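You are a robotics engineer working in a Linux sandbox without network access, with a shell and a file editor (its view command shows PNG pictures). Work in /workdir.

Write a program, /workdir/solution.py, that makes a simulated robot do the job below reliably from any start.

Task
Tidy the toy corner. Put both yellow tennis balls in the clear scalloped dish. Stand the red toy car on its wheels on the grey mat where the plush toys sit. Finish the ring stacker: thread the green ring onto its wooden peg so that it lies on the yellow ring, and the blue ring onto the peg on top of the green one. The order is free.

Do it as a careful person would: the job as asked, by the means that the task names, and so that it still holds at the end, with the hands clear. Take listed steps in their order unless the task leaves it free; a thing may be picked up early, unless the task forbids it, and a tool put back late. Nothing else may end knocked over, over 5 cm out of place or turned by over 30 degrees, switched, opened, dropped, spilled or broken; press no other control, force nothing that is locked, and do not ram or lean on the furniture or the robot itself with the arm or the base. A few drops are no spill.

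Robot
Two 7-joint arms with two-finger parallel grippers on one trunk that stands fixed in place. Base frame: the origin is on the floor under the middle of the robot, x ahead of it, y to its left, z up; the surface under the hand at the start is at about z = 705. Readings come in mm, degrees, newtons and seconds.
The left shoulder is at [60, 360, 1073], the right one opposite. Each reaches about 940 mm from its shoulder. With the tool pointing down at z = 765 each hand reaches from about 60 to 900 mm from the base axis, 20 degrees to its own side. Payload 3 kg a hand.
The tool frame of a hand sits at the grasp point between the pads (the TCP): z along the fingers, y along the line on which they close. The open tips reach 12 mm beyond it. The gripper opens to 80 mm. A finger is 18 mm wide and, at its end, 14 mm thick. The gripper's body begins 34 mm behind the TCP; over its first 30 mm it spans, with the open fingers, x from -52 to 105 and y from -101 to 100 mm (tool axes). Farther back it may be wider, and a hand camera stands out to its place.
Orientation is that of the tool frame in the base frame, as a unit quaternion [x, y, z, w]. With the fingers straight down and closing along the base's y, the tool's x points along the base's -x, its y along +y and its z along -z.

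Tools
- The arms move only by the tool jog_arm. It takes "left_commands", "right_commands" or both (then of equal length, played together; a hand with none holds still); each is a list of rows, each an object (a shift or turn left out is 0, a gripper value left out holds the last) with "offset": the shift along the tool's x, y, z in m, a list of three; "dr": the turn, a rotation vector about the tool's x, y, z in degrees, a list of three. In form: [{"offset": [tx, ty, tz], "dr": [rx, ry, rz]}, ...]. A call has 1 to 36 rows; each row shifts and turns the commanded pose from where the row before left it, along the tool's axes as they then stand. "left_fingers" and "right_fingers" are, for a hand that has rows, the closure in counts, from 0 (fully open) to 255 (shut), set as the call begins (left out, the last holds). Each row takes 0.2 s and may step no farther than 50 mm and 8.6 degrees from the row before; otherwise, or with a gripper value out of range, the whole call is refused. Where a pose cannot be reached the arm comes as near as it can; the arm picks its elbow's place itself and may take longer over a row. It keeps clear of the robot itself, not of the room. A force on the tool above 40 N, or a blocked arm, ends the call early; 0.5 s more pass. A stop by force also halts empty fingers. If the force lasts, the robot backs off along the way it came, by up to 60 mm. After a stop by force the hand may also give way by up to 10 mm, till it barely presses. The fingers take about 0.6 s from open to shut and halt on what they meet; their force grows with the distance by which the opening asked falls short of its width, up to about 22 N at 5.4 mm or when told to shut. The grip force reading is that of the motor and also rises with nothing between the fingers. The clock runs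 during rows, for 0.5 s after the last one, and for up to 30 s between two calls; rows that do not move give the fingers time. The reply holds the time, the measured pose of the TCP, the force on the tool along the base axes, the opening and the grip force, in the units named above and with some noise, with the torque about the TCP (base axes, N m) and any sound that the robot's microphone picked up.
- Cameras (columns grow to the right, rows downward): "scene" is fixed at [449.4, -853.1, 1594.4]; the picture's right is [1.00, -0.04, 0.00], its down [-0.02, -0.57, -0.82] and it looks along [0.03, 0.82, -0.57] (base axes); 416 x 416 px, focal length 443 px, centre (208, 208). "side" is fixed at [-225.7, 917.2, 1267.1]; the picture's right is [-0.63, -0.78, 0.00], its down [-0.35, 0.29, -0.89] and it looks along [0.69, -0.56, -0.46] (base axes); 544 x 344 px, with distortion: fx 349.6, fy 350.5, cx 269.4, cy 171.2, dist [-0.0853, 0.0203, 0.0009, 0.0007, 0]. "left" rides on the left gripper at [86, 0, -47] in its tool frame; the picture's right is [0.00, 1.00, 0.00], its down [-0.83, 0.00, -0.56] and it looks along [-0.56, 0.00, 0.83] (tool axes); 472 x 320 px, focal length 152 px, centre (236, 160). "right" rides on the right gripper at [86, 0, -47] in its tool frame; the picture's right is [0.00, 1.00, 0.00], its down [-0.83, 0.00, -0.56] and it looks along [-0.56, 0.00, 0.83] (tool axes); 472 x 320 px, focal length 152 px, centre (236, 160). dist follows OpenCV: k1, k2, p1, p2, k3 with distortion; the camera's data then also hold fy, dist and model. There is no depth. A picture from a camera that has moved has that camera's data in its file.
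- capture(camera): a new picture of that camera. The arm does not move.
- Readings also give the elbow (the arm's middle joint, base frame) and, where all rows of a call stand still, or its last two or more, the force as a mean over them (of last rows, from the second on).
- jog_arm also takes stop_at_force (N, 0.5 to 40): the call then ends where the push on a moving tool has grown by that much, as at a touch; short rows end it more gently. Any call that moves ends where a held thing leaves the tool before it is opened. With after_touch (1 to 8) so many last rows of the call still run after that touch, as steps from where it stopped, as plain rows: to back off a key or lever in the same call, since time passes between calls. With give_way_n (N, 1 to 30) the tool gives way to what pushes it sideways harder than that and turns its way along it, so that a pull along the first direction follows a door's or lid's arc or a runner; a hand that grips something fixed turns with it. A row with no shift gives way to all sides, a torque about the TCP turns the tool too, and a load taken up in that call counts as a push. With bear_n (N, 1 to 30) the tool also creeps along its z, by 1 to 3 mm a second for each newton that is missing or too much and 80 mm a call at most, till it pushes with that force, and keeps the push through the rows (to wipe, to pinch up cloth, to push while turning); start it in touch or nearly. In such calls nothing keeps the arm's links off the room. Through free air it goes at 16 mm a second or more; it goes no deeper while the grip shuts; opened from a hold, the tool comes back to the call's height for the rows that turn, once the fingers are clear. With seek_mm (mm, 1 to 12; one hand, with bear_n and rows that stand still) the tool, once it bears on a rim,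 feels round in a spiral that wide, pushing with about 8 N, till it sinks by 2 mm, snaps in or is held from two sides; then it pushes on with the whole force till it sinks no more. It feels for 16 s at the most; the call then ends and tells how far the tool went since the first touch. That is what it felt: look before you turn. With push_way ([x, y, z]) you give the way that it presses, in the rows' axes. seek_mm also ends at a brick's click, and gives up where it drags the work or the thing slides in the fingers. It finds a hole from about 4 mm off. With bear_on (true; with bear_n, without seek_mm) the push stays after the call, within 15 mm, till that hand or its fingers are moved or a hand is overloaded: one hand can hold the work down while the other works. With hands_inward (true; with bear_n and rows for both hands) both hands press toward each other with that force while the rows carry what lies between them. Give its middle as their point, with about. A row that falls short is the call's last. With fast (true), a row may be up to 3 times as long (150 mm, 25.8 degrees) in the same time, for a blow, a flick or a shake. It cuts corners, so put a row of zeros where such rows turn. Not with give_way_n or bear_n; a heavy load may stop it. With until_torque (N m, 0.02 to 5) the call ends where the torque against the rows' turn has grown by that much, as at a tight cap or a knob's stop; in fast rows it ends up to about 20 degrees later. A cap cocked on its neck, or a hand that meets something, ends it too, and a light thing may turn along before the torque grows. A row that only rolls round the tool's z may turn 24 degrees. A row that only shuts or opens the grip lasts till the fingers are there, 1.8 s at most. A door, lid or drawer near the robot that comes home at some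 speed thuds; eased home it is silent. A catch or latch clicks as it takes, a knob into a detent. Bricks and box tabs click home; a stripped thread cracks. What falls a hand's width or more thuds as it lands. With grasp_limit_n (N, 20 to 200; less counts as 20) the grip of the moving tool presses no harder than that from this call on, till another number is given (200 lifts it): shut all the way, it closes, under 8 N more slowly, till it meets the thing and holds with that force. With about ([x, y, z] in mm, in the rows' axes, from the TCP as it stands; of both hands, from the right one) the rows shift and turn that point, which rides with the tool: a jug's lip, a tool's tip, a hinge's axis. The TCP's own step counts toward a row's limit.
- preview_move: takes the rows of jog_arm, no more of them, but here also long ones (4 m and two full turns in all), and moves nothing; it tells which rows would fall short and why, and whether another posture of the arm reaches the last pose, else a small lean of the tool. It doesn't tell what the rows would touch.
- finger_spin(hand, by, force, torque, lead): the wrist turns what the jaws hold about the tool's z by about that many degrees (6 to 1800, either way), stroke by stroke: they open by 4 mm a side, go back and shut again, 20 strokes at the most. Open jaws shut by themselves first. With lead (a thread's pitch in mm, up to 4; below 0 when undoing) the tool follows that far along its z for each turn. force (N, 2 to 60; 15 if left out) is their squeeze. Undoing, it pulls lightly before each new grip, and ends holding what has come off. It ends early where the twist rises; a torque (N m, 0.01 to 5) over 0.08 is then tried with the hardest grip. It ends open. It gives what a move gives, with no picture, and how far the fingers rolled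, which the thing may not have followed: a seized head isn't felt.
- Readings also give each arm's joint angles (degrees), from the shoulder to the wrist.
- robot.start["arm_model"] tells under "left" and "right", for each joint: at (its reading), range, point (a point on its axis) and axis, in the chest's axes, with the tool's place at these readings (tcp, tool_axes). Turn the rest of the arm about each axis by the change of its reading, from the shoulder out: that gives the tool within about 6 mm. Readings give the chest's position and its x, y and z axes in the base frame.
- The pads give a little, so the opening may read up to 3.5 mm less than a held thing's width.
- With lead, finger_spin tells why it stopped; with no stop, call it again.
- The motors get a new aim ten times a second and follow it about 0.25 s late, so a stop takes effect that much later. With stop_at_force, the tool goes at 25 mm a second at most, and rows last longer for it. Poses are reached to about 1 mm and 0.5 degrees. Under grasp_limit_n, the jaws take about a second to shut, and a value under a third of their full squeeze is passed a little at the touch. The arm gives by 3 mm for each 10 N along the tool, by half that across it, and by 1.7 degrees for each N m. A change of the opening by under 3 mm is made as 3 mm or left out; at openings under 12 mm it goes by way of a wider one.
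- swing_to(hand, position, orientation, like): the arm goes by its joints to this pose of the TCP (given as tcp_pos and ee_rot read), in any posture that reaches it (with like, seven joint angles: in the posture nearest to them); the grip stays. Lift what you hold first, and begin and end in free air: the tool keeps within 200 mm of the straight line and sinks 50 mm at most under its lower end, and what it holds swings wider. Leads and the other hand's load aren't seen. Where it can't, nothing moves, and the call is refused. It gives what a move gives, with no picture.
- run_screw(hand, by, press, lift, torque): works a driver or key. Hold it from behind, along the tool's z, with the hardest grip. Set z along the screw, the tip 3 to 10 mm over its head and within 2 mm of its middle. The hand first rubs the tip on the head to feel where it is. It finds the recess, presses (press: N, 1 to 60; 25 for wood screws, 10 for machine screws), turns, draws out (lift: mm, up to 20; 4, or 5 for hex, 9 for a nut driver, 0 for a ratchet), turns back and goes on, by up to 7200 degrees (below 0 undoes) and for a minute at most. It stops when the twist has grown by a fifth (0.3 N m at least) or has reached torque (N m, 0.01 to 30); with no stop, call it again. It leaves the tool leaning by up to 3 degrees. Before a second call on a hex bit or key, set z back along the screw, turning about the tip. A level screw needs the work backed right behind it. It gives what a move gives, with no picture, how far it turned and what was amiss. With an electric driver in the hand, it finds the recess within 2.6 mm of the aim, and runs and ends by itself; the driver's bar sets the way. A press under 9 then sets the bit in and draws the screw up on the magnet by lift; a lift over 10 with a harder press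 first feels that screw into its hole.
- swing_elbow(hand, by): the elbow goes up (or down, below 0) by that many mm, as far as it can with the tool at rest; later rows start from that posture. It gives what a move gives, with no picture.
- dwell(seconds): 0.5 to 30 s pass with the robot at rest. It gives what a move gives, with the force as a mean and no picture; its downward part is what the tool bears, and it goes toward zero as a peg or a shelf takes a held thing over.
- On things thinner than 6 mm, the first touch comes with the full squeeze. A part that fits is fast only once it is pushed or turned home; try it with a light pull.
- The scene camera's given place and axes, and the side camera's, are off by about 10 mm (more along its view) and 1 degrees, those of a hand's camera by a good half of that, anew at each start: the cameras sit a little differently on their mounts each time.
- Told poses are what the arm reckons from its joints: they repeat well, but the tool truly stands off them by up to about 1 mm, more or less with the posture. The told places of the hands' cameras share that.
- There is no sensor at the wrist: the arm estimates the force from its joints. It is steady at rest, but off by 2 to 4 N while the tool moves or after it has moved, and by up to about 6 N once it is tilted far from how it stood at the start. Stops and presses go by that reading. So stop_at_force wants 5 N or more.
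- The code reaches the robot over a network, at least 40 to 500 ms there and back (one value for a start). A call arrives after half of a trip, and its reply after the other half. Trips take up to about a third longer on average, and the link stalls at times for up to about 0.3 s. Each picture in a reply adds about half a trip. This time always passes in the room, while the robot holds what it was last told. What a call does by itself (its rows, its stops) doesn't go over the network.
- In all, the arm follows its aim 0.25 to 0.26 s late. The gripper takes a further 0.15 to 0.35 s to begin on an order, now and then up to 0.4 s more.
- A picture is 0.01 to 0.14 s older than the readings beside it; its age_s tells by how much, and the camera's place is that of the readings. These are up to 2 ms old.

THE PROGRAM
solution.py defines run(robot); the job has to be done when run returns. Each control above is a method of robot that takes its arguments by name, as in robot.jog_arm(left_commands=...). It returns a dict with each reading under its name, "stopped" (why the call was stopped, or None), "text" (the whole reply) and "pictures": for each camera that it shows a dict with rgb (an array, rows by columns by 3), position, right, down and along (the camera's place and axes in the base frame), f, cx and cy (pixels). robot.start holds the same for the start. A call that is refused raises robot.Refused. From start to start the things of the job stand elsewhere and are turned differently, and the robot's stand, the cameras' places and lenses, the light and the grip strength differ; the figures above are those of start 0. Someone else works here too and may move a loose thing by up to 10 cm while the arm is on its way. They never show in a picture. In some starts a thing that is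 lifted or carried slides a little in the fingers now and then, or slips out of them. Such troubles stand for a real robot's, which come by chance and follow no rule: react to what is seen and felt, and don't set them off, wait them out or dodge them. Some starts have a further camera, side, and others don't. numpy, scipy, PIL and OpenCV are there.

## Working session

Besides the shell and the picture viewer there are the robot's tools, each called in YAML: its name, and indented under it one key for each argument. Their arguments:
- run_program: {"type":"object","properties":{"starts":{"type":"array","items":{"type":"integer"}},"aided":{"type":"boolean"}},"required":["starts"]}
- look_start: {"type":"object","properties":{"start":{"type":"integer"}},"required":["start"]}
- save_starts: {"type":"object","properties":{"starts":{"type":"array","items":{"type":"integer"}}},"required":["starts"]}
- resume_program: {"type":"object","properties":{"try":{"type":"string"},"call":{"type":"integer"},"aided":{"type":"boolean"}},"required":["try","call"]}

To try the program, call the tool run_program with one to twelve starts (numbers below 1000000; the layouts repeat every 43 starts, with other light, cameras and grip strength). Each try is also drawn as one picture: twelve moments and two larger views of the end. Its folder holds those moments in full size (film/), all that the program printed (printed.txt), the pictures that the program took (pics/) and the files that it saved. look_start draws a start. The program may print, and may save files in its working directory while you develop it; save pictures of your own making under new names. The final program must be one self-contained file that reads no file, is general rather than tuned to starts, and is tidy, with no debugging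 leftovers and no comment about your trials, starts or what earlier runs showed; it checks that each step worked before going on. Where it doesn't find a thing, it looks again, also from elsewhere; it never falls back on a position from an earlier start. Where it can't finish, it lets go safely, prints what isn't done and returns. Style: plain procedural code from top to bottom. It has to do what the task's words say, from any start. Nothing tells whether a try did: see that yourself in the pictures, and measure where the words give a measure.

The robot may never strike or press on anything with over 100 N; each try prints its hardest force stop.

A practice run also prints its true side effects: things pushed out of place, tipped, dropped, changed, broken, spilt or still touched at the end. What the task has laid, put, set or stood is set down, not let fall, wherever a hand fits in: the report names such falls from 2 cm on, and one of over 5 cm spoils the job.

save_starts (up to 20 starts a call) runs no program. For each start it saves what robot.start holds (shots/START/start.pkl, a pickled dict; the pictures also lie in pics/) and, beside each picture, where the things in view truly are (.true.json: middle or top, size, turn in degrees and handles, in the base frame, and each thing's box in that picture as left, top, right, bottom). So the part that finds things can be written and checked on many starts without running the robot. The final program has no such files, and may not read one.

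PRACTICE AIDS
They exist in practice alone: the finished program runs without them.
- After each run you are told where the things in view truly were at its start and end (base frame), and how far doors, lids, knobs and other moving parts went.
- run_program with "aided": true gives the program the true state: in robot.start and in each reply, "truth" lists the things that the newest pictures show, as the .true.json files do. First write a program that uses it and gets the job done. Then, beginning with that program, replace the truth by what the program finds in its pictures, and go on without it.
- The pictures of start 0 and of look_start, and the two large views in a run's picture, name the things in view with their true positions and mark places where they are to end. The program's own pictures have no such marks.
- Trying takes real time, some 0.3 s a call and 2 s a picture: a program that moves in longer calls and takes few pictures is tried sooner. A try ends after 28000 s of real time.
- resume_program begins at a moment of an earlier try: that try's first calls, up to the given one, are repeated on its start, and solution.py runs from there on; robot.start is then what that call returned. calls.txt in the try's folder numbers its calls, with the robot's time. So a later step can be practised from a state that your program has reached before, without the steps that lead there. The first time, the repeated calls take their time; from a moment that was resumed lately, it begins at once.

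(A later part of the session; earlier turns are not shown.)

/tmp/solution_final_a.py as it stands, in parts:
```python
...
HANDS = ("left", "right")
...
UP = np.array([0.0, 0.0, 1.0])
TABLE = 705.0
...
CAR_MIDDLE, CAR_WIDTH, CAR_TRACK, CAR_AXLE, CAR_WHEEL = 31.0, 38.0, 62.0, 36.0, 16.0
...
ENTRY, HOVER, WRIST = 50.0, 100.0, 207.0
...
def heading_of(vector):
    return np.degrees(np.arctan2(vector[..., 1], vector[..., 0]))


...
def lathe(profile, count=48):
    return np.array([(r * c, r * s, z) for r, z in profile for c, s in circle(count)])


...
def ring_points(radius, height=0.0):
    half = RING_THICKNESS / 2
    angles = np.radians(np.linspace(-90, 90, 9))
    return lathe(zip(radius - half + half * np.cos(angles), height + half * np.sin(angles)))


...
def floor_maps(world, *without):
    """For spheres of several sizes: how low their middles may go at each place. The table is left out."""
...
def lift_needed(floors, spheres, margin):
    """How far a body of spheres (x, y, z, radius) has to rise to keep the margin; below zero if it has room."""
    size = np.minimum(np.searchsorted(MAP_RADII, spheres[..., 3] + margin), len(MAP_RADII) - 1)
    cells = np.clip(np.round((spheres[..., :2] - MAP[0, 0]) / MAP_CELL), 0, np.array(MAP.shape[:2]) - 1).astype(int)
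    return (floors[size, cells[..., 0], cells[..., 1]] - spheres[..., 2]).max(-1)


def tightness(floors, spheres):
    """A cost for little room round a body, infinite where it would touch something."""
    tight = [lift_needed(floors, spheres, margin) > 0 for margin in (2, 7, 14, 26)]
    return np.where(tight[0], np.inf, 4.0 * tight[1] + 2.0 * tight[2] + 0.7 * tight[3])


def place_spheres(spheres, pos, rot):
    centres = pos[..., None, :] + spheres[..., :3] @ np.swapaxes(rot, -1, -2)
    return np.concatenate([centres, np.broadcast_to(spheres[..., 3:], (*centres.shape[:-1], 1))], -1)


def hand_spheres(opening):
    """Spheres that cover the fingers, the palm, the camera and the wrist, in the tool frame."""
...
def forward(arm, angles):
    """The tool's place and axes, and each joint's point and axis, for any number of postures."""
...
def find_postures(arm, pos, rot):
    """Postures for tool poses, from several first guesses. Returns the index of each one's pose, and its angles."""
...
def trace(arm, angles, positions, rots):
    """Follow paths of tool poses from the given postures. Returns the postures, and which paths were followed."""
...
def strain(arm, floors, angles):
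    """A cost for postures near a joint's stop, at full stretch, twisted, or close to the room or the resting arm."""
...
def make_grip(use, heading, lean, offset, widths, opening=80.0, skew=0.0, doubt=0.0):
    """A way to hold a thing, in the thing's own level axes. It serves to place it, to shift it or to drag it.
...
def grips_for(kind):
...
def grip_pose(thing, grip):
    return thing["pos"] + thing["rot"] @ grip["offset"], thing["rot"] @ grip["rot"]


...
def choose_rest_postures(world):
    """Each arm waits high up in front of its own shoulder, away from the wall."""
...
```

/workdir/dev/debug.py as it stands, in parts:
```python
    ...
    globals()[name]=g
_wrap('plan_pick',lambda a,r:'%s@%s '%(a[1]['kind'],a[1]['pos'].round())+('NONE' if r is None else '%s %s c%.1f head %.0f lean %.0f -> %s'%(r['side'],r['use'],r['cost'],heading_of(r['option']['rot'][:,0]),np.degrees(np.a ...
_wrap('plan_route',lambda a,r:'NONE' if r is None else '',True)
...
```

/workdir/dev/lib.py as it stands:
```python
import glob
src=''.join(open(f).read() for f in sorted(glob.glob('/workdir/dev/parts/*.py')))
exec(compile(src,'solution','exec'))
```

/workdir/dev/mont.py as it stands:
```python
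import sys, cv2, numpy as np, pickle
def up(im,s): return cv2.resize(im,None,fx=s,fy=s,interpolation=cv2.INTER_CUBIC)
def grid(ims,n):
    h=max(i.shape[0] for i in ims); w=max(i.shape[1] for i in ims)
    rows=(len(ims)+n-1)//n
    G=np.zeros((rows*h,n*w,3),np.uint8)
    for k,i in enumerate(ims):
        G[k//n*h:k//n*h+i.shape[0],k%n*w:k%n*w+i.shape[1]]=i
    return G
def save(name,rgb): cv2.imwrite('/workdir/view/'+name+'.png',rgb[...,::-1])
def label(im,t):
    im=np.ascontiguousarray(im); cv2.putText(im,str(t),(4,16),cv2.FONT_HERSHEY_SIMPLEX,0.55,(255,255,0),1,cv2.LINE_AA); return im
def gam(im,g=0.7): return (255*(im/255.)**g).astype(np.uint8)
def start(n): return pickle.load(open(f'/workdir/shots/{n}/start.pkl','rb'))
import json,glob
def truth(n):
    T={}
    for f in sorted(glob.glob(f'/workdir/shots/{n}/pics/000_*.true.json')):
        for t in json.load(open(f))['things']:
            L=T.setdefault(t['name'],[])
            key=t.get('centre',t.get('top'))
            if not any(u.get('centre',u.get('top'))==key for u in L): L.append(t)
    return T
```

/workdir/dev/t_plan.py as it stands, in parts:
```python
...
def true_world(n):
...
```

```bash
cd /workdir && ls runs/021_start36 runs/021_start36/* | head -80; cat runs/021_start36/printed.txt; grep -c . runs/021_*/calls.txt; grep -i "left the tool" runs/021_*/calls.txt; cat dev/t_why.py dev/t_why2.py dev/t_plan.py dev/t_carplan.py
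```

```text
runs/021_start36/calls.txt
runs/021_start36/film.png
runs/021_start36/printed.txt
runs/021_start36/solution.py

runs/021_start36:
calls.txt
film
film.png
pics
printed.txt
solution.py

runs/021_start36/film:
00_0s.png
01_18s.png
02_37s.png
03_59s.png
04_82s.png
05_97s.png
06_120s.png
07_146s.png
08_171s.png
09_204s.png
10_239s.png
11_275s.png

runs/021_start36/pics:
000_left.json
000_left.png
000_right.json
000_right.png
000_scene.json
000_scene.png
000_side.json
000_side.png
005_right.json
005_right.png
008_right.json
008_right.png
011_right.json
011_right.png
018_left.json
018_left.png
021_left.json
021_left.png
025_left.json
025_left.png
029_left.json
029_left.png
031_left.json
031_left.png
034_left.json
034_left.png
035_left.json
035_left.png
040_left.json
040_left.png
044_left.json
044_left.png
050_scene.json
050_scene.png
053_left.json
053_left.png
055_left.json
055_left.png
060_left.json
060_left.png
063_left.json
063_left.png
067_left.json
067_left.png
072_scene.json
072_scene.png
074_left.json
074_left.png
077_left.json
077_left.png
082_left.json
082_left.png
Not done: the red car is not on the mat
runs/021_start30/calls.txt:159
runs/021_start31/calls.txt:141
runs/021_start32/calls.txt:142
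runs/021_start33/calls.txt:124
runs/021_start34/calls.txt:133
runs/021_start35/calls.txt:125
runs/021_start36/calls.txt:131
runs/021_start37/calls.txt:125
runs/021_start38/calls.txt:133
runs/021_start39/calls.txt:132
runs/021_start40/calls.txt:130
runs/021_start41/calls.txt:112
from t_plan import *
for n,d in eval(sys.argv[1]):
    w=true_world(n); choose_rest_postures(w); th=w['things']['car']; th['pos']=th['pos']+d*th['rot'][:,0]
    fl=floor_maps(w,th); G=[g for g in grips_for('car') if g['use']=='drag']; out=[]
    for side in HANDS:
        arm=w['arms'][side]
        pos,rot=map(np.array,zip(*(grip_pose(th,g) for g in G)))
        i,a=find_postures(arm,pos,rot)
        O=grasp_options(w,side,th,G,fl,0.01)
        r=apart(pos,arm['points'][0]); off=wrap(heading_of(rot[:,:,0])-heading_of(pos-arm['points'][0]))
        k=np.argmin(r+170*(1-np.cos(np.radians(off)))+100*(rot[:,2,2]<-0.72))
        if r.min()<900: out.append('%s best r%.0f off%.0f %s IK %d opts %d'%(side,r[k],off[k],G[k]['offset'],len(set(i)),len(O)))
        if O: out.append('carry %s'%(plan_carry(w,side,th,O,spare_target(w,th,fl,'drag',th['pos']),fl) is not None))
    print(n,d,th['pos'].round(),out)
from t_plan import *
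for n,d,side in [(25,50,'right'),(19,75,'left'),(13,-75,'right'),(9,50,'right')]:
    w=true_world(n); choose_rest_postures(w); th=w['things']['car']; th['pos']=th['pos']+d*th['rot'][:,0]
    fl=floor_maps(w,th); G=[g for g in grips_for('car') if g['use']=='drag']; arm=w['arms'][side]
    pos,rot=map(np.array,zip(*(grip_pose(th,g) for g in G)))
    i,a=find_postures(arm,pos,rot)
    for k,q in list(zip(i,a))[:4]:
        way=pos[k]-np.linspace(0,ENTRY,4)[:,None]*rot[k][:,2]
        t=tightness(fl,place_spheres(hand_spheres(G[k]['opening']),way,rot[k]))
        way=np.vstack([way[::3],way[-1]+np.array([[30],[65],[100]])*UP])
        P,f=trace(arm,q[None],way[None],np.repeat(rot[k][None,None],5,1))
        print(n,G[k]['offset'],G[k]['skew'],q.round(),'tight',t,'followed',f,'strain',strain(arm,fl,P).round(1),np.linalg.norm(forward(arm,P[0])[0]-way,axis=1).round(1))
from lib import *
from mont import start,truth,pickle
import time,sys
np.set_printoptions(suppress=True,linewidth=170,precision=2)
NM={'ball':'tennis ball','green':'green stacking ring','blue':'blue stacking ring','car':'toy car','stacker':'ring stacker','dish':'clear scalloped dish'}
def true_world(n):
    s=start(n); T=truth(n); corner=np.array(T['grey top'][0]['top'])-[203,224,0.]
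    w=dict(mounts={c:np.zeros(6) for c in s['pictures']},corner=corner,wood={},things={},reading=s,tracks=[],anchors=[],sightings=[],views=[],balls=[],load=None,
           arms={h:make_arm(s,h) for h in HANDS},dice=np.random.default_rng(0))
    w['free votes']=np.zeros(VOXELS.shape[:-1],int); w['full votes']=np.zeros(VOXELS.shape[:-1],int)
    for k,nm in NM.items():
        for t in T[nm]:
            th=dict(kind=k,pos=np.array([*t['centre'][:2],TABLE+MIDDLE_HEIGHT[k]]),rot=turn_z(t['yaw'] if k=='car' else 0.),shifts=0)
            w['things'][k]=th
            if k=='ball': w['balls'].append(th)
    for nm,L in T.items():
        for t in L:
            if nm not in NM.values() and 'size' in t and 'centre' in t and 'stacking' not in nm:
                c=np.array(t['centre']); loc=(VOXELS-c)@turn_z(t['yaw'])
                w['full votes'][(np.abs(loc)<np.array(t['size'])/2+2).all(-1)]=9
    return w
if __name__=='__main__':
  for n in map(int,sys.argv[1:]):
    w=true_world(n); out=[]; t0=time.time()
    for th in [w['things'][k] for k in ('car','green','blue')]+w['balls']:
        for tr in range(4):
            p=plan_pick(w,th,0.01)
            if p is None: out.append(th['kind']+' NONE'); break
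            o=p['option']; zs=np.array([q[0][2] for q in p['path']])-o['pos'][2]
            turn=wrap(heading_of(p['path'][-1][1][:,0])-heading_of(o['rot'][:,0]))
            out.append('%s:%s %s%s c%.0f L%.0f t%.0f z%.0f'%(th['kind'][:2],p['side'][0],p['use']+('S%d_'%o['grip']['skew'] if o['grip']['skew'] else ''),'' if p['use']=='place' else '%.0f'%apart(p['place'],th['pos']),p['cost'],np.degrees(np.arccos(-o['rot'][2,2])),turn,zs.max()))
            th['pos']=p['place']; th['rot']=turn_z(turn+o['grip']['skew'])@th['rot'] if th['kind']=='car' else th['rot']
            if p['use']=='place': break
            th['shifts']+=1
    print(n,'%.0fs'%(time.time()-t0),' | '.join(out),flush=True)
from t_plan import *
for n in map(int,sys.argv[1:]):
    w=true_world(n); choose_rest_postures(w); out=[]; th=w['things']['car']
    for tr in range(5):
        p=plan_pick(w,th,0.01)
        if p is None: out.append('NONE'); break
        o=p['option']; zs=np.array([q[0][2] for q in p['path']])-o['pos'][2]
        turn=wrap(heading_of(p['path'][-1][1][:,0])-heading_of(o['rot'][:,0]))
        out.append('%s %s%s c%.0f L%.0f t%.0f z%.0f %s'%(p['side'][0],p['use'],'S%d'%o['grip']['skew'] if o['grip']['skew'] else '',p['cost'],np.degrees(np.arccos(-o['rot'][2,2])),turn,zs.max(),(p['place']-w['corner'])[:2].round()))
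        th['pos']=p['place']; th['rot']=turn_z(turn+o['grip']['skew'])@th['rot']
        if p['use']=='place': break
        th['shifts']+=1
    print(n,' | '.join(out),flush=True)
```

View /workdir/runs/021_start36/film.png

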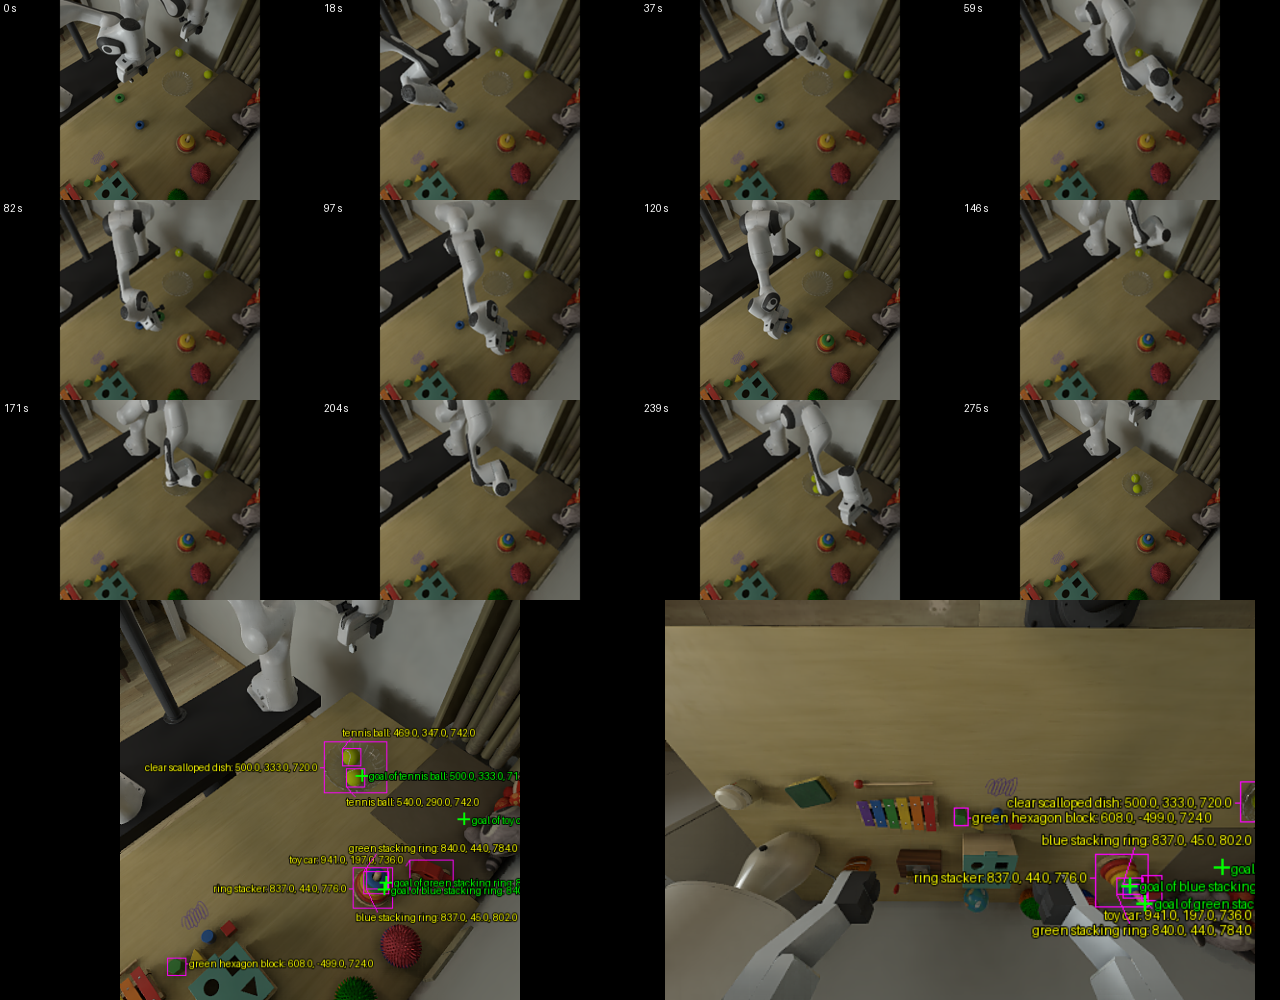

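```bash
cd /workdir && cat dev/lib.py dev/build.sh; sed -n 160,215p dev/parts/30_room.py; cd dev && python t_why.py "[(36,0)]"; python t_carplan.py 36; cut -c1-170 ../runs/021_start36/calls.txt | sed -n 1,135p
```

```text
import glob
src=''.join(open(f).read() for f in sorted(glob.glob('/workdir/dev/parts/*.py')))
exec(compile(src,'solution','exec'))
#!/bin/bash
cd /workdir/dev
if [ "$1" = clean ]; then cat parts/*.py > ../solution.py; else cat parts/*.py debug.py > ../solution.py; fi
if [ "$1" = drop ]; then sed -i "s/^_DROP=0/_DROP=${2:-0.4}/" ../solution.py; fi
python3 -m pyflakes ../solution.py 2>/dev/null | head; python3 -c "compile(open('/workdir/solution.py').read(),'s','exec')"; wc -l ../solution.py
    wrists = np.array([(0, 50, roll) for roll in (-175, -110, -40, 30, 95)]
                      + [(twist, 30, roll) for roll in (-120, 30) for twist in (-75, 75)])
    index = np.repeat(np.arange(len(pos)), len(wrists))
    base = heading_of(pos - 200 * rot[:, :, 2] - arm["points"][0]) * np.sign(arm["axes"][0, 2])
    guesses = np.column_stack([base[index], np.tile((25, 0, 100), (len(index), 1)), np.tile(wrists, (len(pos), 1))])
    angles, reached = solve_joints(arm, pos[index], rot[index], guesses, 36, settle=26)
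    index, angles = index[reached], angles[reached]
    distinct = np.unique(np.column_stack([index, np.round(angles / 25)]), axis=0, return_index=True)[1]
    return index[distinct], angles[distinct]


def trace(arm, angles, positions, rots):
    """Follow paths of tool poses from the given postures. Returns the postures, and which paths were followed."""
    postures, followed = [], True
    for step in range(positions.shape[1]):
        angles, reached = solve_joints(arm, positions[:, step], rots[:, step], angles, 4)
        postures.append(angles)
        followed = followed & reached
    return np.stack(postures, 1), followed


def arm_spheres(arm, angles):
    """Spheres that cover the elbow, the forearm and the wrist. The two arms are mirror images."""
    _, _, points, axes = forward(arm, angles)
    elbow, wrist, hinge = points[..., 3, :], points[..., 4, :], axes[..., 5, :] * np.sign(arm["axes"][0, 2])
    back = axes[..., 4, :] * np.sign(np.sum(axes[..., 4, :] * (elbow - wrist), -1, keepdims=True))
    parts = [(points[..., 2, :], 62), (elbow + 55 * axes[..., 3, :], 60), (elbow - 55 * axes[..., 3, :], 60),
             (wrist + 300 * back, 62), (wrist + 220 * back, 60), (wrist + 150 * back + 50 * hinge, 56),
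             (wrist + 75 * back + 78 * hinge, 48), (wrist + 74 * hinge, 54), (wrist, 55),
             ((wrist + points[..., 6, :]) / 2, 54)]
    spheres = [np.concatenate([centre, np.full_like(centre[..., :1], radius)], -1) for centre, radius in parts]
    return np.stack(spheres, -2)


def body_spheres(arm, angles):
    pos, rot, _, _ = forward(arm, angles)
    return np.concatenate([arm_spheres(arm, angles), place_spheres(hand_spheres(80.0), pos, rot)], -2)


def least_gap(spheres, others):
    gaps = cdist(spheres[..., :3].reshape(-1, 3), others[:, :3]) - others[:, 3]
    return (gaps.min(1).reshape(spheres.shape[:-1]) - spheres[..., 3]).min(-1)


def strain(arm, floors, angles):
    """A cost for postures near a joint's stop, at full stretch, twisted, or close to the room or the resting arm."""
    slack = np.minimum(angles - arm["range"][0], arm["range"][1] - angles)
    cost = (np.clip(1 - slack / 22, 0, 1) ** 2).sum(-1) * 6 + np.clip((55 - angles[..., 3]) / 25, 0, 2) ** 2 * 2
    cost += (np.abs(angles[..., 2]) / 70) ** 2 + (np.abs(angles[..., 4]) / 130) ** 2
    spheres = arm_spheres(arm, angles)
    height = (spheres[..., 2] - spheres[..., 3]).min(-1) - TABLE
    cost += 3.0 * (lift_needed(floors, spheres, 40) > 0) + np.clip(40 - height, 0, None) / 10
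    touching = (lift_needed(floors, spheres, 10) > 0) | (height < 8) | (least_gap(spheres, arm["neighbour"]) < 70)
    return np.where(touching, np.inf, cost)


36 0 [941. 197. 736.] ['left best r835 off31 [-70.    0.   -4.5] IK 7 opts 0']
36 NONE
1 4.9 s swing_to
2 7.2 s swing_to
3 9.0 s swing_to
4 9.1 s capture
5 12.6 s swing_to
6 12.7 s capture
7 15.8 s swing_to
8 17.6 s swing_to
9 17.7 s capture
10 20.9 s swing_to
11 22.9 s swing_to
12 25.5 s swing_to
13 27.5 s swing_to
14 27.6 s capture
15 31.4 s swing_to
16 31.5 s capture
17 35.0 s swing_to
18 36.8 s swing_to
19 36.9 s capture
20 40.6 s swing_to
21 42.6 s swing_to
22 42.7 s capture
23 46.3 s swing_to
24 46.4 s capture
25 50.0 s swing_to
26 50.1 s capture
27 52.2 s capture
28 58.5 s swing_to
29 61.0 s swing_to
30 62.6 s swing_to
31 62.7 s capture
32 66.1 s jog_arm
33 70.7 s jog_arm
34 70.8 s capture
35 73.7 s jog_arm
36 75.4 s jog_arm
37 81.7 s jog_arm
38 81.8 s capture
39 87.4 s jog_arm
40 87.5 s capture
41 90.7 s jog_arm
42 90.8 s capture
43 96.9 s jog_arm
44 97.9 s jog_arm
45 100.5 s jog_arm
46 100.6 s capture
47 105.4 s swing_to
48 105.5 s capture
49 108.5 s jog_arm
50 113.1 s jog_arm
51 113.2 s capture
52 116.0 s jog_arm
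53 117.7 s jog_arm
54 120.4 s jog_arm
55 120.5 s capture
56 126.2 s jog_arm
57 126.3 s capture
58 129.4 s jog_arm
59 129.5 s capture
60 134.7 s jog_arm
61 135.9 s jog_arm
62 138.5 s jog_arm
63 138.5 s capture
64 143.4 s swing_to
65 146.2 s swing_to
66 146.2 s capture
67 149.3 s jog_arm
68 154.1 s jog_arm
69 154.2 s capture
70 157.1 s jog_arm
71 158.9 s jog_arm
72 161.8 s jog_arm
73 161.9 s capture
74 166.8 s jog_arm
75 166.8 s capture
76 169.8 s jog_arm
77 171.2 s jog_arm
78 173.8 s jog_arm
79 173.9 s capture
80 177.7 s swing_to
81 177.8 s capture
82 180.0 s jog_arm
83 184.6 s jog_arm
84 184.7 s capture
85 187.6 s jog_arm
86 189.3 s jog_arm
87 192.8 s jog_arm
88 192.8 s capture
89 197.3 s jog_arm
90 197.4 s capture
91 200.4 s jog_arm
92 201.6 s jog_arm
93 204.2 s jog_arm
94 204.2 s capture
95 207.7 s swing_to
96 209.5 s swing_to
97 211.3 s swing_to
98 211.4 s capture
99 215.2 s swing_to
100 215.3 s capture
101 218.8 s swing_to
102 218.8 s capture
103 221.5 s swing_to
104 221.6 s capture
105 224.3 s swing_to
106 224.4 s capture
107 227.2 s swing_to
108 227.3 s capture
109 230.7 s swing_to
110 230.8 s capture
111 232.9 s capture
112 236.5 s swing_to
113 236.6 s capture
114 239.2 s swing_to
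115 239.3 s capture
116 241.9 s swing_to
117 242.0 s capture
118 244.6 s swing_to
119 244.7 s capture
120 248.8 s swing_to
121 251.4 s swing_to
122 253.3 s swing_to
123 256.2 s swing_to
124 258.5 s swing_to
125 258.6 s capture
126 263.1 s swing_to
127 266.2 s swing_to
128 268.5 s swing_to
129 268.6 s capture
130 271.5 s swing_to
131 274.6 s swing_to
```

```bash
cd /workdir/dev && cat > t_why3.py <<'EOF'
from t_plan import *
n=int(sys.argv[1])
w=true_world(n); choose_rest_postures(w); th=w['things']['car']
print('corner',w['corner'],'car',th['pos'],heading_of(th['rot'][:,0]))
T=truth(n)
for nm,L in T.items():
    for t in L:
        c=t.get('centre',t.get('top'))
        if c is not None and np.hypot(c[0]-th['pos'][0],c[1]-th['pos'][1])<330: print(nm,t.get('centre'),t.get('top'),t.get('size'),t.get('yaw'))
fl=floor_maps(w,th); G=grips_for('car')
for side in HANDS:
    arm=w['arms'][side]
    pos,rot=map(np.array,zip(*(grip_pose(th,g) for g in G)))
    i,a=find_postures(arm,pos,rot)
    for k,q in list(zip(i,a)):
        way=pos[k]-np.linspace(0,ENTRY,4)[:,None]*rot[k][:,2]
        S=place_spheres(hand_spheres(G[k]['opening']),way,rot[k])
        t=tightness(fl,S)
        rise=max(HOVER,lift_needed(fl,S[-1],40))
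        way=np.vstack([way[::3],way[-1]+np.array([[.3],[.65],[1]])*rise*UP])
        P,f=trace(arm,q[None],way[None],np.repeat(rot[k][None,None],5,1))
        print(side,G[k]['use'],G[k]['offset'],G[k]['skew'],'lean %.0f'%np.degrees(np.arccos(-rot[k][2,2])),'head %.0f'%heading_of(rot[k][:,0]),q.round(),'tight',t,'rise %.0f'%rise,'followed',f,'strain',strain(arm,fl,P).round(1),np.linalg.norm(forward(arm,P[0])[0]-way,axis=1).round(1))
EOF
python t_why3.py 36
```

```text
corner [662. 234. 705.] car [941. 197. 736.] 18.0
toy car [941.0, 197.0, 736.0] None [125.0, 62.0, 62.0] 18.0
grey top None [865.0, 458.0, 705.0] [420.0, 390.0] -90.0
ring stacker [837.0, 44.0, 776.0] None [120.0, 120.0, 143.0] -162.0
left drag [-70.    0.   -4.5] 0.0 lean 46 head 18 [ 27.  77. -24.  61. -41.  12. -96.] tight [inf inf inf inf] rise 111 followed [ True] strain [[0.2 0.3 0.3 0.3 0.2]] [0. 0. 0. 0. 0.]
left drag [-70.    0.   -4.5] 0.0 lean 46 head 18 [ 23.  76. -18.  60. -51.  14. -91.] tight [inf inf inf inf] rise 111 followed [ True] strain [[0.2 0.3 0.3 0.3 0.2]] [0. 0. 0. 0. 0.]
left drag [-70.    0.   -4.5] 0.0 lean 46 head 18 [  32.   79.  -31.   63.  -25.    9. -105.] tight [inf inf inf inf] rise 111 followed [ True] strain [[0.3 0.3 0.3 0.3 0.3]] [0. 0. 0. 0. 0.]
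left drag [-40.    0.  -11.5] -13.0 lean 30 head 5 [  13.   87.   -3.   37.  -14.   29. -151.] tight [inf inf inf inf] rise 100 followed [ True] strain [[2.3 0.  0.  0.  0. ]] [0. 0. 0. 0. 0.]
left drag [-40.    0.  -11.5] -13.0 lean 30 head 5 [  14.   87.   -5.   37.  -11.   29. -152.] tight [inf inf inf inf] rise 100 followed [ True] strain [[2.3 0.  0.  0.  0. ]] [0. 0. 0. 0. 0.]
left drag [-40.    0.  -11.5] 0.0 lean 38 head 18 [  18.   86.  -13.   40.  -23.   25. -122.] tight [inf inf inf inf] rise 100 followed [ True] strain [[1.8 0.1 0.1 0.1 0.1]] [0. 0. 0. 0. 0.]
left drag [-40.    0.  -11.5] 0.0 lean 38 head 18 [  18.   86.  -12.   40.  -25.   25. -122.] tight [inf inf inf inf] rise 100 followed [ True] strain [[1.8 0.1 0.1 0.1 0.1]] [0. 0. 0. 0. 0.]
left drag [-40.    0.  -11.5] -13.0 lean 38 head 5 [  17.   84.  -11.   47.  -15.   15. -143.] tight [inf inf inf inf] rise 100 followed [ True] strain [[0.8 0.1 0.1 0.1 0. ]] [0. 0. 0. 0. 0.]
left drag [-40.    0.  -11.5] -13.0 lean 38 head 5 [  13.   84.   -4.   45.  -27.   16. -137.] tight [inf inf inf inf] rise 100 followed [ True] strain [[0.9 0.1 0.1 0.1 0.1]] [0. 0. 0. 0. 0.]
left drag [-40.    0.  -11.5] -13.0 lean 38 head 5 [  18.   84.  -12.   47.  -12.   15. -144.] tight [inf inf inf inf] rise 100 followed [ True] strain [[0.9 0.1 0.1 0.1 0. ]] [0. 0. 0. 0. 0.]
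left drag [-40.    0.  -11.5] 0.0 lean 46 head 18 [  19.   85.  -16.   44.  -40.   19. -104.] tight [inf inf inf inf] rise 113 followed [ True] strain [[1.4 0.2 0.2 0.2 0.2]] [0. 0. 0. 0. 0.]
left drag [-40.    0.  -11.5] 0.0 lean 46 head 18 [  21.   85.  -20.   45.  -34.   18. -106.] tight [inf inf inf inf] rise 113 followed [ True] strain [[1.4 0.2 0.2 0.2 0.2]] [0. 0. 0. 0. 0.]
left drag [-40.    0.  -11.5] 0.0 lean 46 head 18 [  17.   85.  -12.   43.  -46.   20. -102.] tight [inf inf inf inf] rise 113 followed [ True] strain [[1.4 0.2 0.2 0.2 0.2]] [0. 0. 0. 0. 0.]
left drag [-40.    0.  -11.5] -13.0 lean 46 head 5 [  16.   85.  -13.   47.  -38.    7. -120.] tight [inf inf inf inf] rise 104 followed [ True] strain [[1.9 0.2 0.2 0.2 0.2]] [0. 0. 0. 0. 0.]
left drag [-40.    0.  -11.5] -13.0 lean 46 head 5 [  21.   85.  -21.   49.  -17.    5. -131.] tight [inf inf inf inf] rise 104 followed [ True] strain [[2.3 0.2 0.2 0.2 0.1]] [0. 0. 0. 0. 0.]
left drag [-40.    0.  -11.5] -13.0 lean 46 head 5 [  22.   86.  -23.   50.  -11.    4. -135.] tight [inf inf inf inf] rise 104 followed [ True] strain [[2.4 0.2 0.2 0.1 0.1]] [0. 0. 0. 0. 0.]
left drag [-40.    0.  -11.5] -13.0 lean 46 head 5 [  15.   84.  -12.   47.  -40.    8. -119.] tight [inf inf inf inf] rise 104 followed [ True] strain [[1.8 0.2 0.2 0.2 0.2]] [0. 0. 0. 0. 0.]
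left drag [-40.    0.  -11.5] 13.0 lean 46 head 31 [  22.   95.  -27.   27.  -22.   36. -103.] tight [inf inf inf inf] rise 112 followed [ True] strain [[9.7 0.2 0.2 0.2 0.2]] [0. 0. 0. 0. 0.]
```

```bash
cd /workdir && ls runs/021_start36/pics | grep png | tr '\n' ' '; python -c "
from PIL import Image
ims=[Image.open('runs/021_start36/pics/%s.png'%n).convert('RGB') for n in ('029_left','031_left','034_left','021_left')]
W=Image.new('RGB',(944*2,640*2))
for i,im in enumerate(ims): W.paste(im.resize((944,640),Image.BICUBIC),((i%2)*944,(i//2)*640))
W.resize((1416,960)).save('/tmp/m36.png')"
```

```text
000_left.png 000_right.png 000_scene.png 000_side.png 005_right.png 008_right.png 011_right.png 018_left.png 021_left.png 025_left.png 029_left.png 031_left.png 034_left.png 035_left.png 040_left.png 044_left.png 050_scene.png 053_left.png 055_left.png 060_left.png 063_left.png 067_left.png 072_scene.png 074_left.png 077_left.png 082_left.png 086_left.png 090_left.png 094_scene.png 096_left.png 101_left.png 103_left.png 107_left.png 111_scene.png 113_left.png 118_left.png 122_left.png 125_left.png 127_left.png 129_left.png 131_left.png 134_left.png 136_left.png 137_left.png 139_left.png 142_left.png 144_left.png 146_left.png 153_right.png 158_right.png 
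```

View /tmp/m36.png

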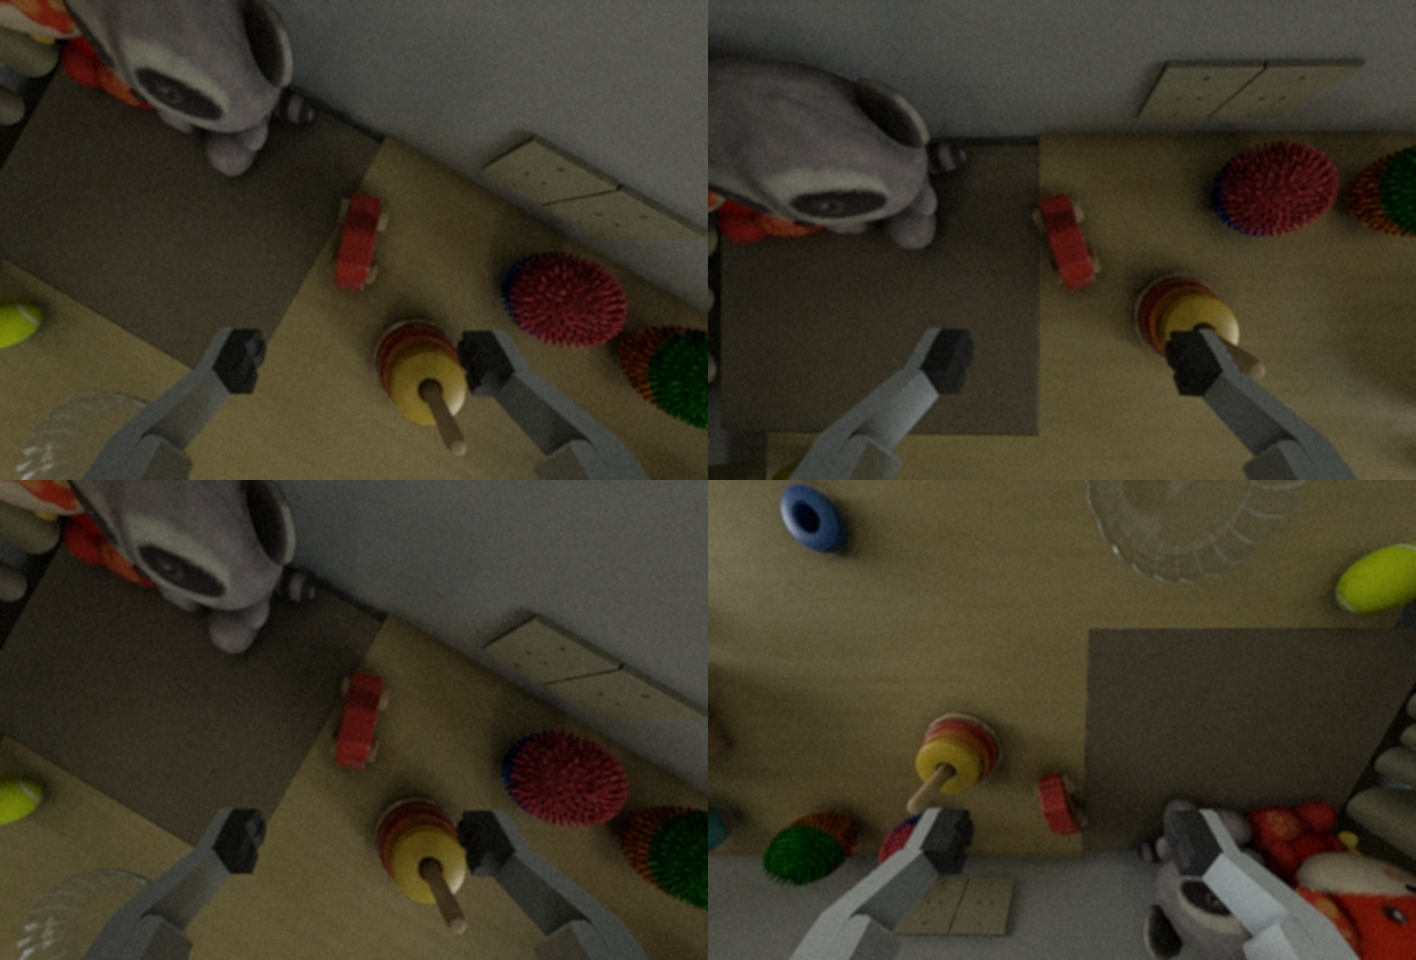

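```bash
cd /workdir/dev && cat > t_why4.py <<'EOF'
from t_plan import *
n=int(sys.argv[1])
w=true_world(n); choose_rest_postures(w); th=w['things']['car']; st=w['things']['stacker']['pos']*(1,1,0)+TABLE*UP
# bare stacker as points
pts=np.vstack([lathe([(60,z) for z in (0,8,16)],96),ring_points(54,25),ring_points(48,43),ring_points(42,61),lathe([(11,z) for z in range(70,144,6)],24)])+st
full=np.vstack([pts,ring_points(36,79)+st,ring_points(30,97)+st])
def gap(S,P): 
    d=cdist(S[...,:3].reshape(-1,3),P).min(1).reshape(S.shape[:-1])-S[...,3]
    return d
arm=w['arms']['left']
low=CAR_WHEEL+3.5-CAR_MIDDLE
G=[]
for lean in (15,21,25,30,38,46):
    for skew in (0,-13,-20,-26):
        G.append(make_grip('drag',0,lean,(-40,0,low),CAR_TRACK,skew=skew))
    for skew in (0,20,35,45):
        G.append(make_grip('drag',-90,lean,(-36,35,low),32,opening=55.,skew=skew))
    G.append(make_grip('drag',0,lean,(-70,0,low+7),32))
    for skew in (0,-16,-27,-36):
      for x in (-3,-20,-30):
        G.append(make_grip('shift',0,lean,(x,0,10+lean/6),32,skew=skew))
pos,rot=map(np.array,zip(*(grip_pose(th,g) for g in G)))
i,a=find_postures(arm,pos,rot)
for k in sorted(set(i)):
    H=hand_spheres(G[k]['opening'])
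    way=pos[k]-np.linspace(0,ENTRY,6)[:,None]*rot[k][:,2]
    S=place_spheres(H,way,rot[k]); g=gap(S,pts); g2=gap(S,full)
    V=place_spheres(H,pos[k]+np.linspace(0,120,8)[:,None]*UP,rot[k]); gv=gap(V,pts)
    print(G[k]['use'],G[k]['offset'],G[k]['skew'],'lean %.0f'%np.degrees(np.arccos(-rot[k][2,2])),'head %.0f'%heading_of(rot[k][:,0]),'j4 %.0f'%a[i==k][:,3].max(),'bare',g.min(1).round(),H[g.min(0).argmin()],'full',g2.min().round(),'vertical',gv.min().round())
EOF
python t_why4.py 36
```

```text
drag [-36.   35.  -11.5] 45.0 lean 21 head -27 j4 31 bare [42. 47. 51. 55. 61. 68.] [  9.  88. -48.  16.] full 42.0 vertical 42.0
drag [-70.    0.   -4.5] 0.0 lean 21 head 18 j4 45 bare [-0.  1.  6. 13. 13. 11.] [ -9.  88. -48.  16.] full -0.0 vertical -0.0
drag [-36.   35.  -11.5] 45.0 lean 25 head -27 j4 44 bare [43. 48. 52. 57. 63. 70.] [  9.  88. -48.  16.] full 43.0 vertical 43.0
drag [-70.    0.   -4.5] 0.0 lean 25 head 18 j4 51 bare [-3. -2.  2.  9.  8.  6.] [ -9.  88. -48.  16.] full -5.0 vertical -3.0
drag [-40.    0.  -11.5] -13.0 lean 30 head 5 j4 37 bare [ 5.  4.  4.  6. 12. 18.] [ -9.  88. -48.  16.] full 4.0 vertical 5.0
drag [-40.    0.  -11.5] -20.0 lean 30 head -2 j4 40 bare [ 2.  3.  3.  7. 13. 20.] [ -9.  88. -48.  16.] full 2.0 vertical 2.0
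drag [-40.    0.  -11.5] -26.0 lean 30 head -8 j4 41 bare [ 2.  4.  6. 10. 16. 23.] [ -9.  88. -48.  16.] full 2.0 vertical 2.0
drag [-36.   35.  -11.5] 45.0 lean 30 head -27 j4 50 bare [44. 49. 54. 59. 65. 72.] [  9.  88. -48.  16.] full 44.0 vertical 44.0
drag [-70.    0.   -4.5] 0.0 lean 30 head 18 j4 56 bare [-6. -7. -3.  4.  4.  3.] [ -9.  88. -48.  16.] full -10.0 vertical -6.0
shift [-30.   0.  15.] -16.0 lean 30 head 2 j4 37 bare [20. 22. 26. 32. 32. 31.] [ -9.  88. -48.  16.] full 19.0 vertical 20.0
shift [-30.   0.  15.] -27.0 lean 30 head -9 j4 39 bare [17. 21. 27. 33. 39. 39.] [ -9.  88. -48.  16.] full 17.0 vertical 17.0
shift [-30.   0.  15.] -36.0 lean 30 head -18 j4 39 bare [20. 25. 31. 39. 46. 46.] [ -9.  88. -48.  16.] full 20.0 vertical 20.0
drag [-40.    0.  -11.5] 0.0 lean 38 head 18 j4 40 bare [4. 4. 5. 3. 4. 8.] [ -9.  88. -48.  16.] full -4.0 vertical 4.0
drag [-40.    0.  -11.5] -13.0 lean 38 head 5 j4 47 bare [-0.  0. -2. -1.  3.  9.] [ -9.  88. -48.  16.] full -2.0 vertical -0.0
drag [-40.    0.  -11.5] -20.0 lean 38 head -2 j4 48 bare [-2. -0. -1.  2.  6. 13.] [ -9.  88. -48.  16.] full -2.0 vertical -2.0
drag [-40.    0.  -11.5] -26.0 lean 38 head -8 j4 49 bare [-1.  3.  4.  7. 12. 19.] [ -9.  88. -48.  16.] full -1.0 vertical -1.0
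drag [-36.   35.  -11.5] 20.0 lean 38 head -52 j4 41 bare [ 77.  86.  93. 101. 107. 114.] [  9.  88. -48.  16.] full 77.0 vertical 77.0
drag [-36.   35.  -11.5] 35.0 lean 38 head -37 j4 50 bare [58. 64. 71. 78. 84. 91.] [  9.  88. -48.  16.] full 58.0 vertical 58.0
drag [-36.   35.  -11.5] 45.0 lean 38 head -27 j4 55 bare [46. 51. 57. 63. 69. 75.] [  9.  88. -48.  16.] full 46.0 vertical 46.0
drag [-70.    0.   -4.5] 0.0 lean 38 head 18 j4 60 bare [-10. -13. -11.  -4.   1.  -0.] [ -9.  88. -48.  16.] full -14.0 vertical -10.0
shift [-30.     0.    16.33] 0.0 lean 38 head 18 j4 40 bare [26. 27. 27. 24. 20. 16.] [  0.  70. -75.  32.] full 16.0 vertical 26.0
shift [-20.     0.    16.33] -16.0 lean 38 head 2 j4 39 bare [23. 23. 25. 29. 33. 32.] [ -9.  88. -48.  16.] full 19.0 vertical 23.0
shift [-30.     0.    16.33] -16.0 lean 38 head 2 j4 48 bare [15. 17. 20. 25. 29. 28.] [ -9.  88. -48.  16.] full 13.0 vertical 15.0
shift [-20.     0.    16.33] -27.0 lean 38 head -9 j4 41 bare [20. 23. 27. 32. 38. 44.] [ -9.  88. -48.  16.] full 20.0 vertical 20.0
shift [-30.     0.    16.33] -27.0 lean 38 head -9 j4 49 bare [14. 18. 23. 29. 35. 39.] [ -9.  88. -48.  16.] full 14.0 vertical 14.0
shift [-20.     0.    16.33] -36.0 lean 38 head -18 j4 40 bare [24. 28. 33. 39. 45. 52.] [ -9.  88. -48.  16.] full 24.0 vertical 24.0
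shift [-30.     0.    16.33] -36.0 lean 38 head -18 j4 49 bare [19. 24. 29. 36. 43. 50.] [ -9.  88. -48.  16.] full 19.0 vertical 19.0
drag [-40.    0.  -11.5] 0.0 lean 46 head 18 j4 45 bare [-4. -6. -6. -6. -7. -4.] [ -9.  88. -48.  16.] full -14.0 vertical -4.0
drag [-40.    0.  -11.5] -13.0 lean 46 head 5 j4 50 bare [-4. -5. -6. -8. -6. -0.] [ -9.  88. -48.  16.] full -8.0 vertical -4.0
drag [-40.    0.  -11.5] -20.0 lean 46 head -2 j4 50 bare [-5. -5. -3. -2.  1.  6.] [ -9.  88. -48.  16.] full -5.0 vertical -5.0
drag [-40.    0.  -11.5] -26.0 lean 46 head -8 j4 50 bare [-3. -1.  3.  6. 10. 16.] [ -9.  88. -48.  16.] full -3.0 vertical -3.0
drag [-36.   35.  -11.5] 20.0 lean 46 head -52 j4 46 bare [ 80.  89.  97. 103. 109. 116.] [  9.  88. -48.  16.] full 80.0 vertical 80.0
drag [-36.   35.  -11.5] 35.0 lean 46 head -37 j4 52 bare [60. 67. 74. 82. 90. 97.] [  9.  88. -48.  16.] full 60.0 vertical 60.0
drag [-36.   35.  -11.5] 45.0 lean 46 head -27 j4 56 bare [48. 53. 59. 66. 72. 79.] [  9.  88. -48.  16.] full 48.0 vertical 48.0
drag [-70.    0.   -4.5] 0.0 lean 46 head 18 j4 63 bare [-17. -13. -13. -10.  -3.  -2.] [  0.  70. -75.  32.] full -21.0 vertical -17.0
shift [-20.     0.    17.67] 0.0 lean 46 head 18 j4 36 bare [24. 24. 26. 24. 18. 14.] [  0.  70. -75.  32.] full 10.0 vertical 24.0
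shift [-30.     0.    17.67] 0.0 lean 46 head 18 j4 46 bare [17. 19. 19. 17. 12.  8.] [  0.  70. -75.  32.] full 4.0 vertical 17.0
shift [-20.     0.    17.67] -16.0 lean 46 head 2 j4 45 bare [19. 18. 18. 21. 25. 30.] [ -9.  88. -48.  16.] full 14.0 vertical 19.0
shift [-30.     0.    17.67] -16.0 lean 46 head 2 j4 52 bare [11. 11. 13. 17. 22. 26.] [ -9.  88. -48.  16.] full 8.0 vertical 11.0
shift [-20.     0.    17.67] -27.0 lean 46 head -9 j4 45 bare [18. 19. 22. 26. 32. 38.] [ -9.  88. -48.  16.] full 18.0 vertical 18.0
shift [-30.     0.    17.67] -27.0 lean 46 head -9 j4 52 bare [12. 15. 18. 24. 30. 37.] [ -9.  88. -48.  16.] full 12.0 vertical 12.0
shift [-20.     0.    17.67] -36.0 lean 46 head -18 j4 45 bare [22. 26. 30. 36. 42. 49.] [ -9.  88. -48.  16.] full 22.0 vertical 22.0
shift [-30.     0.    17.67] -36.0 lean 46 head -18 j4 52 bare [18. 22. 28. 34. 41. 48.] [ -9.  88. -48.  16.] full 18.0 vertical 18.0
```

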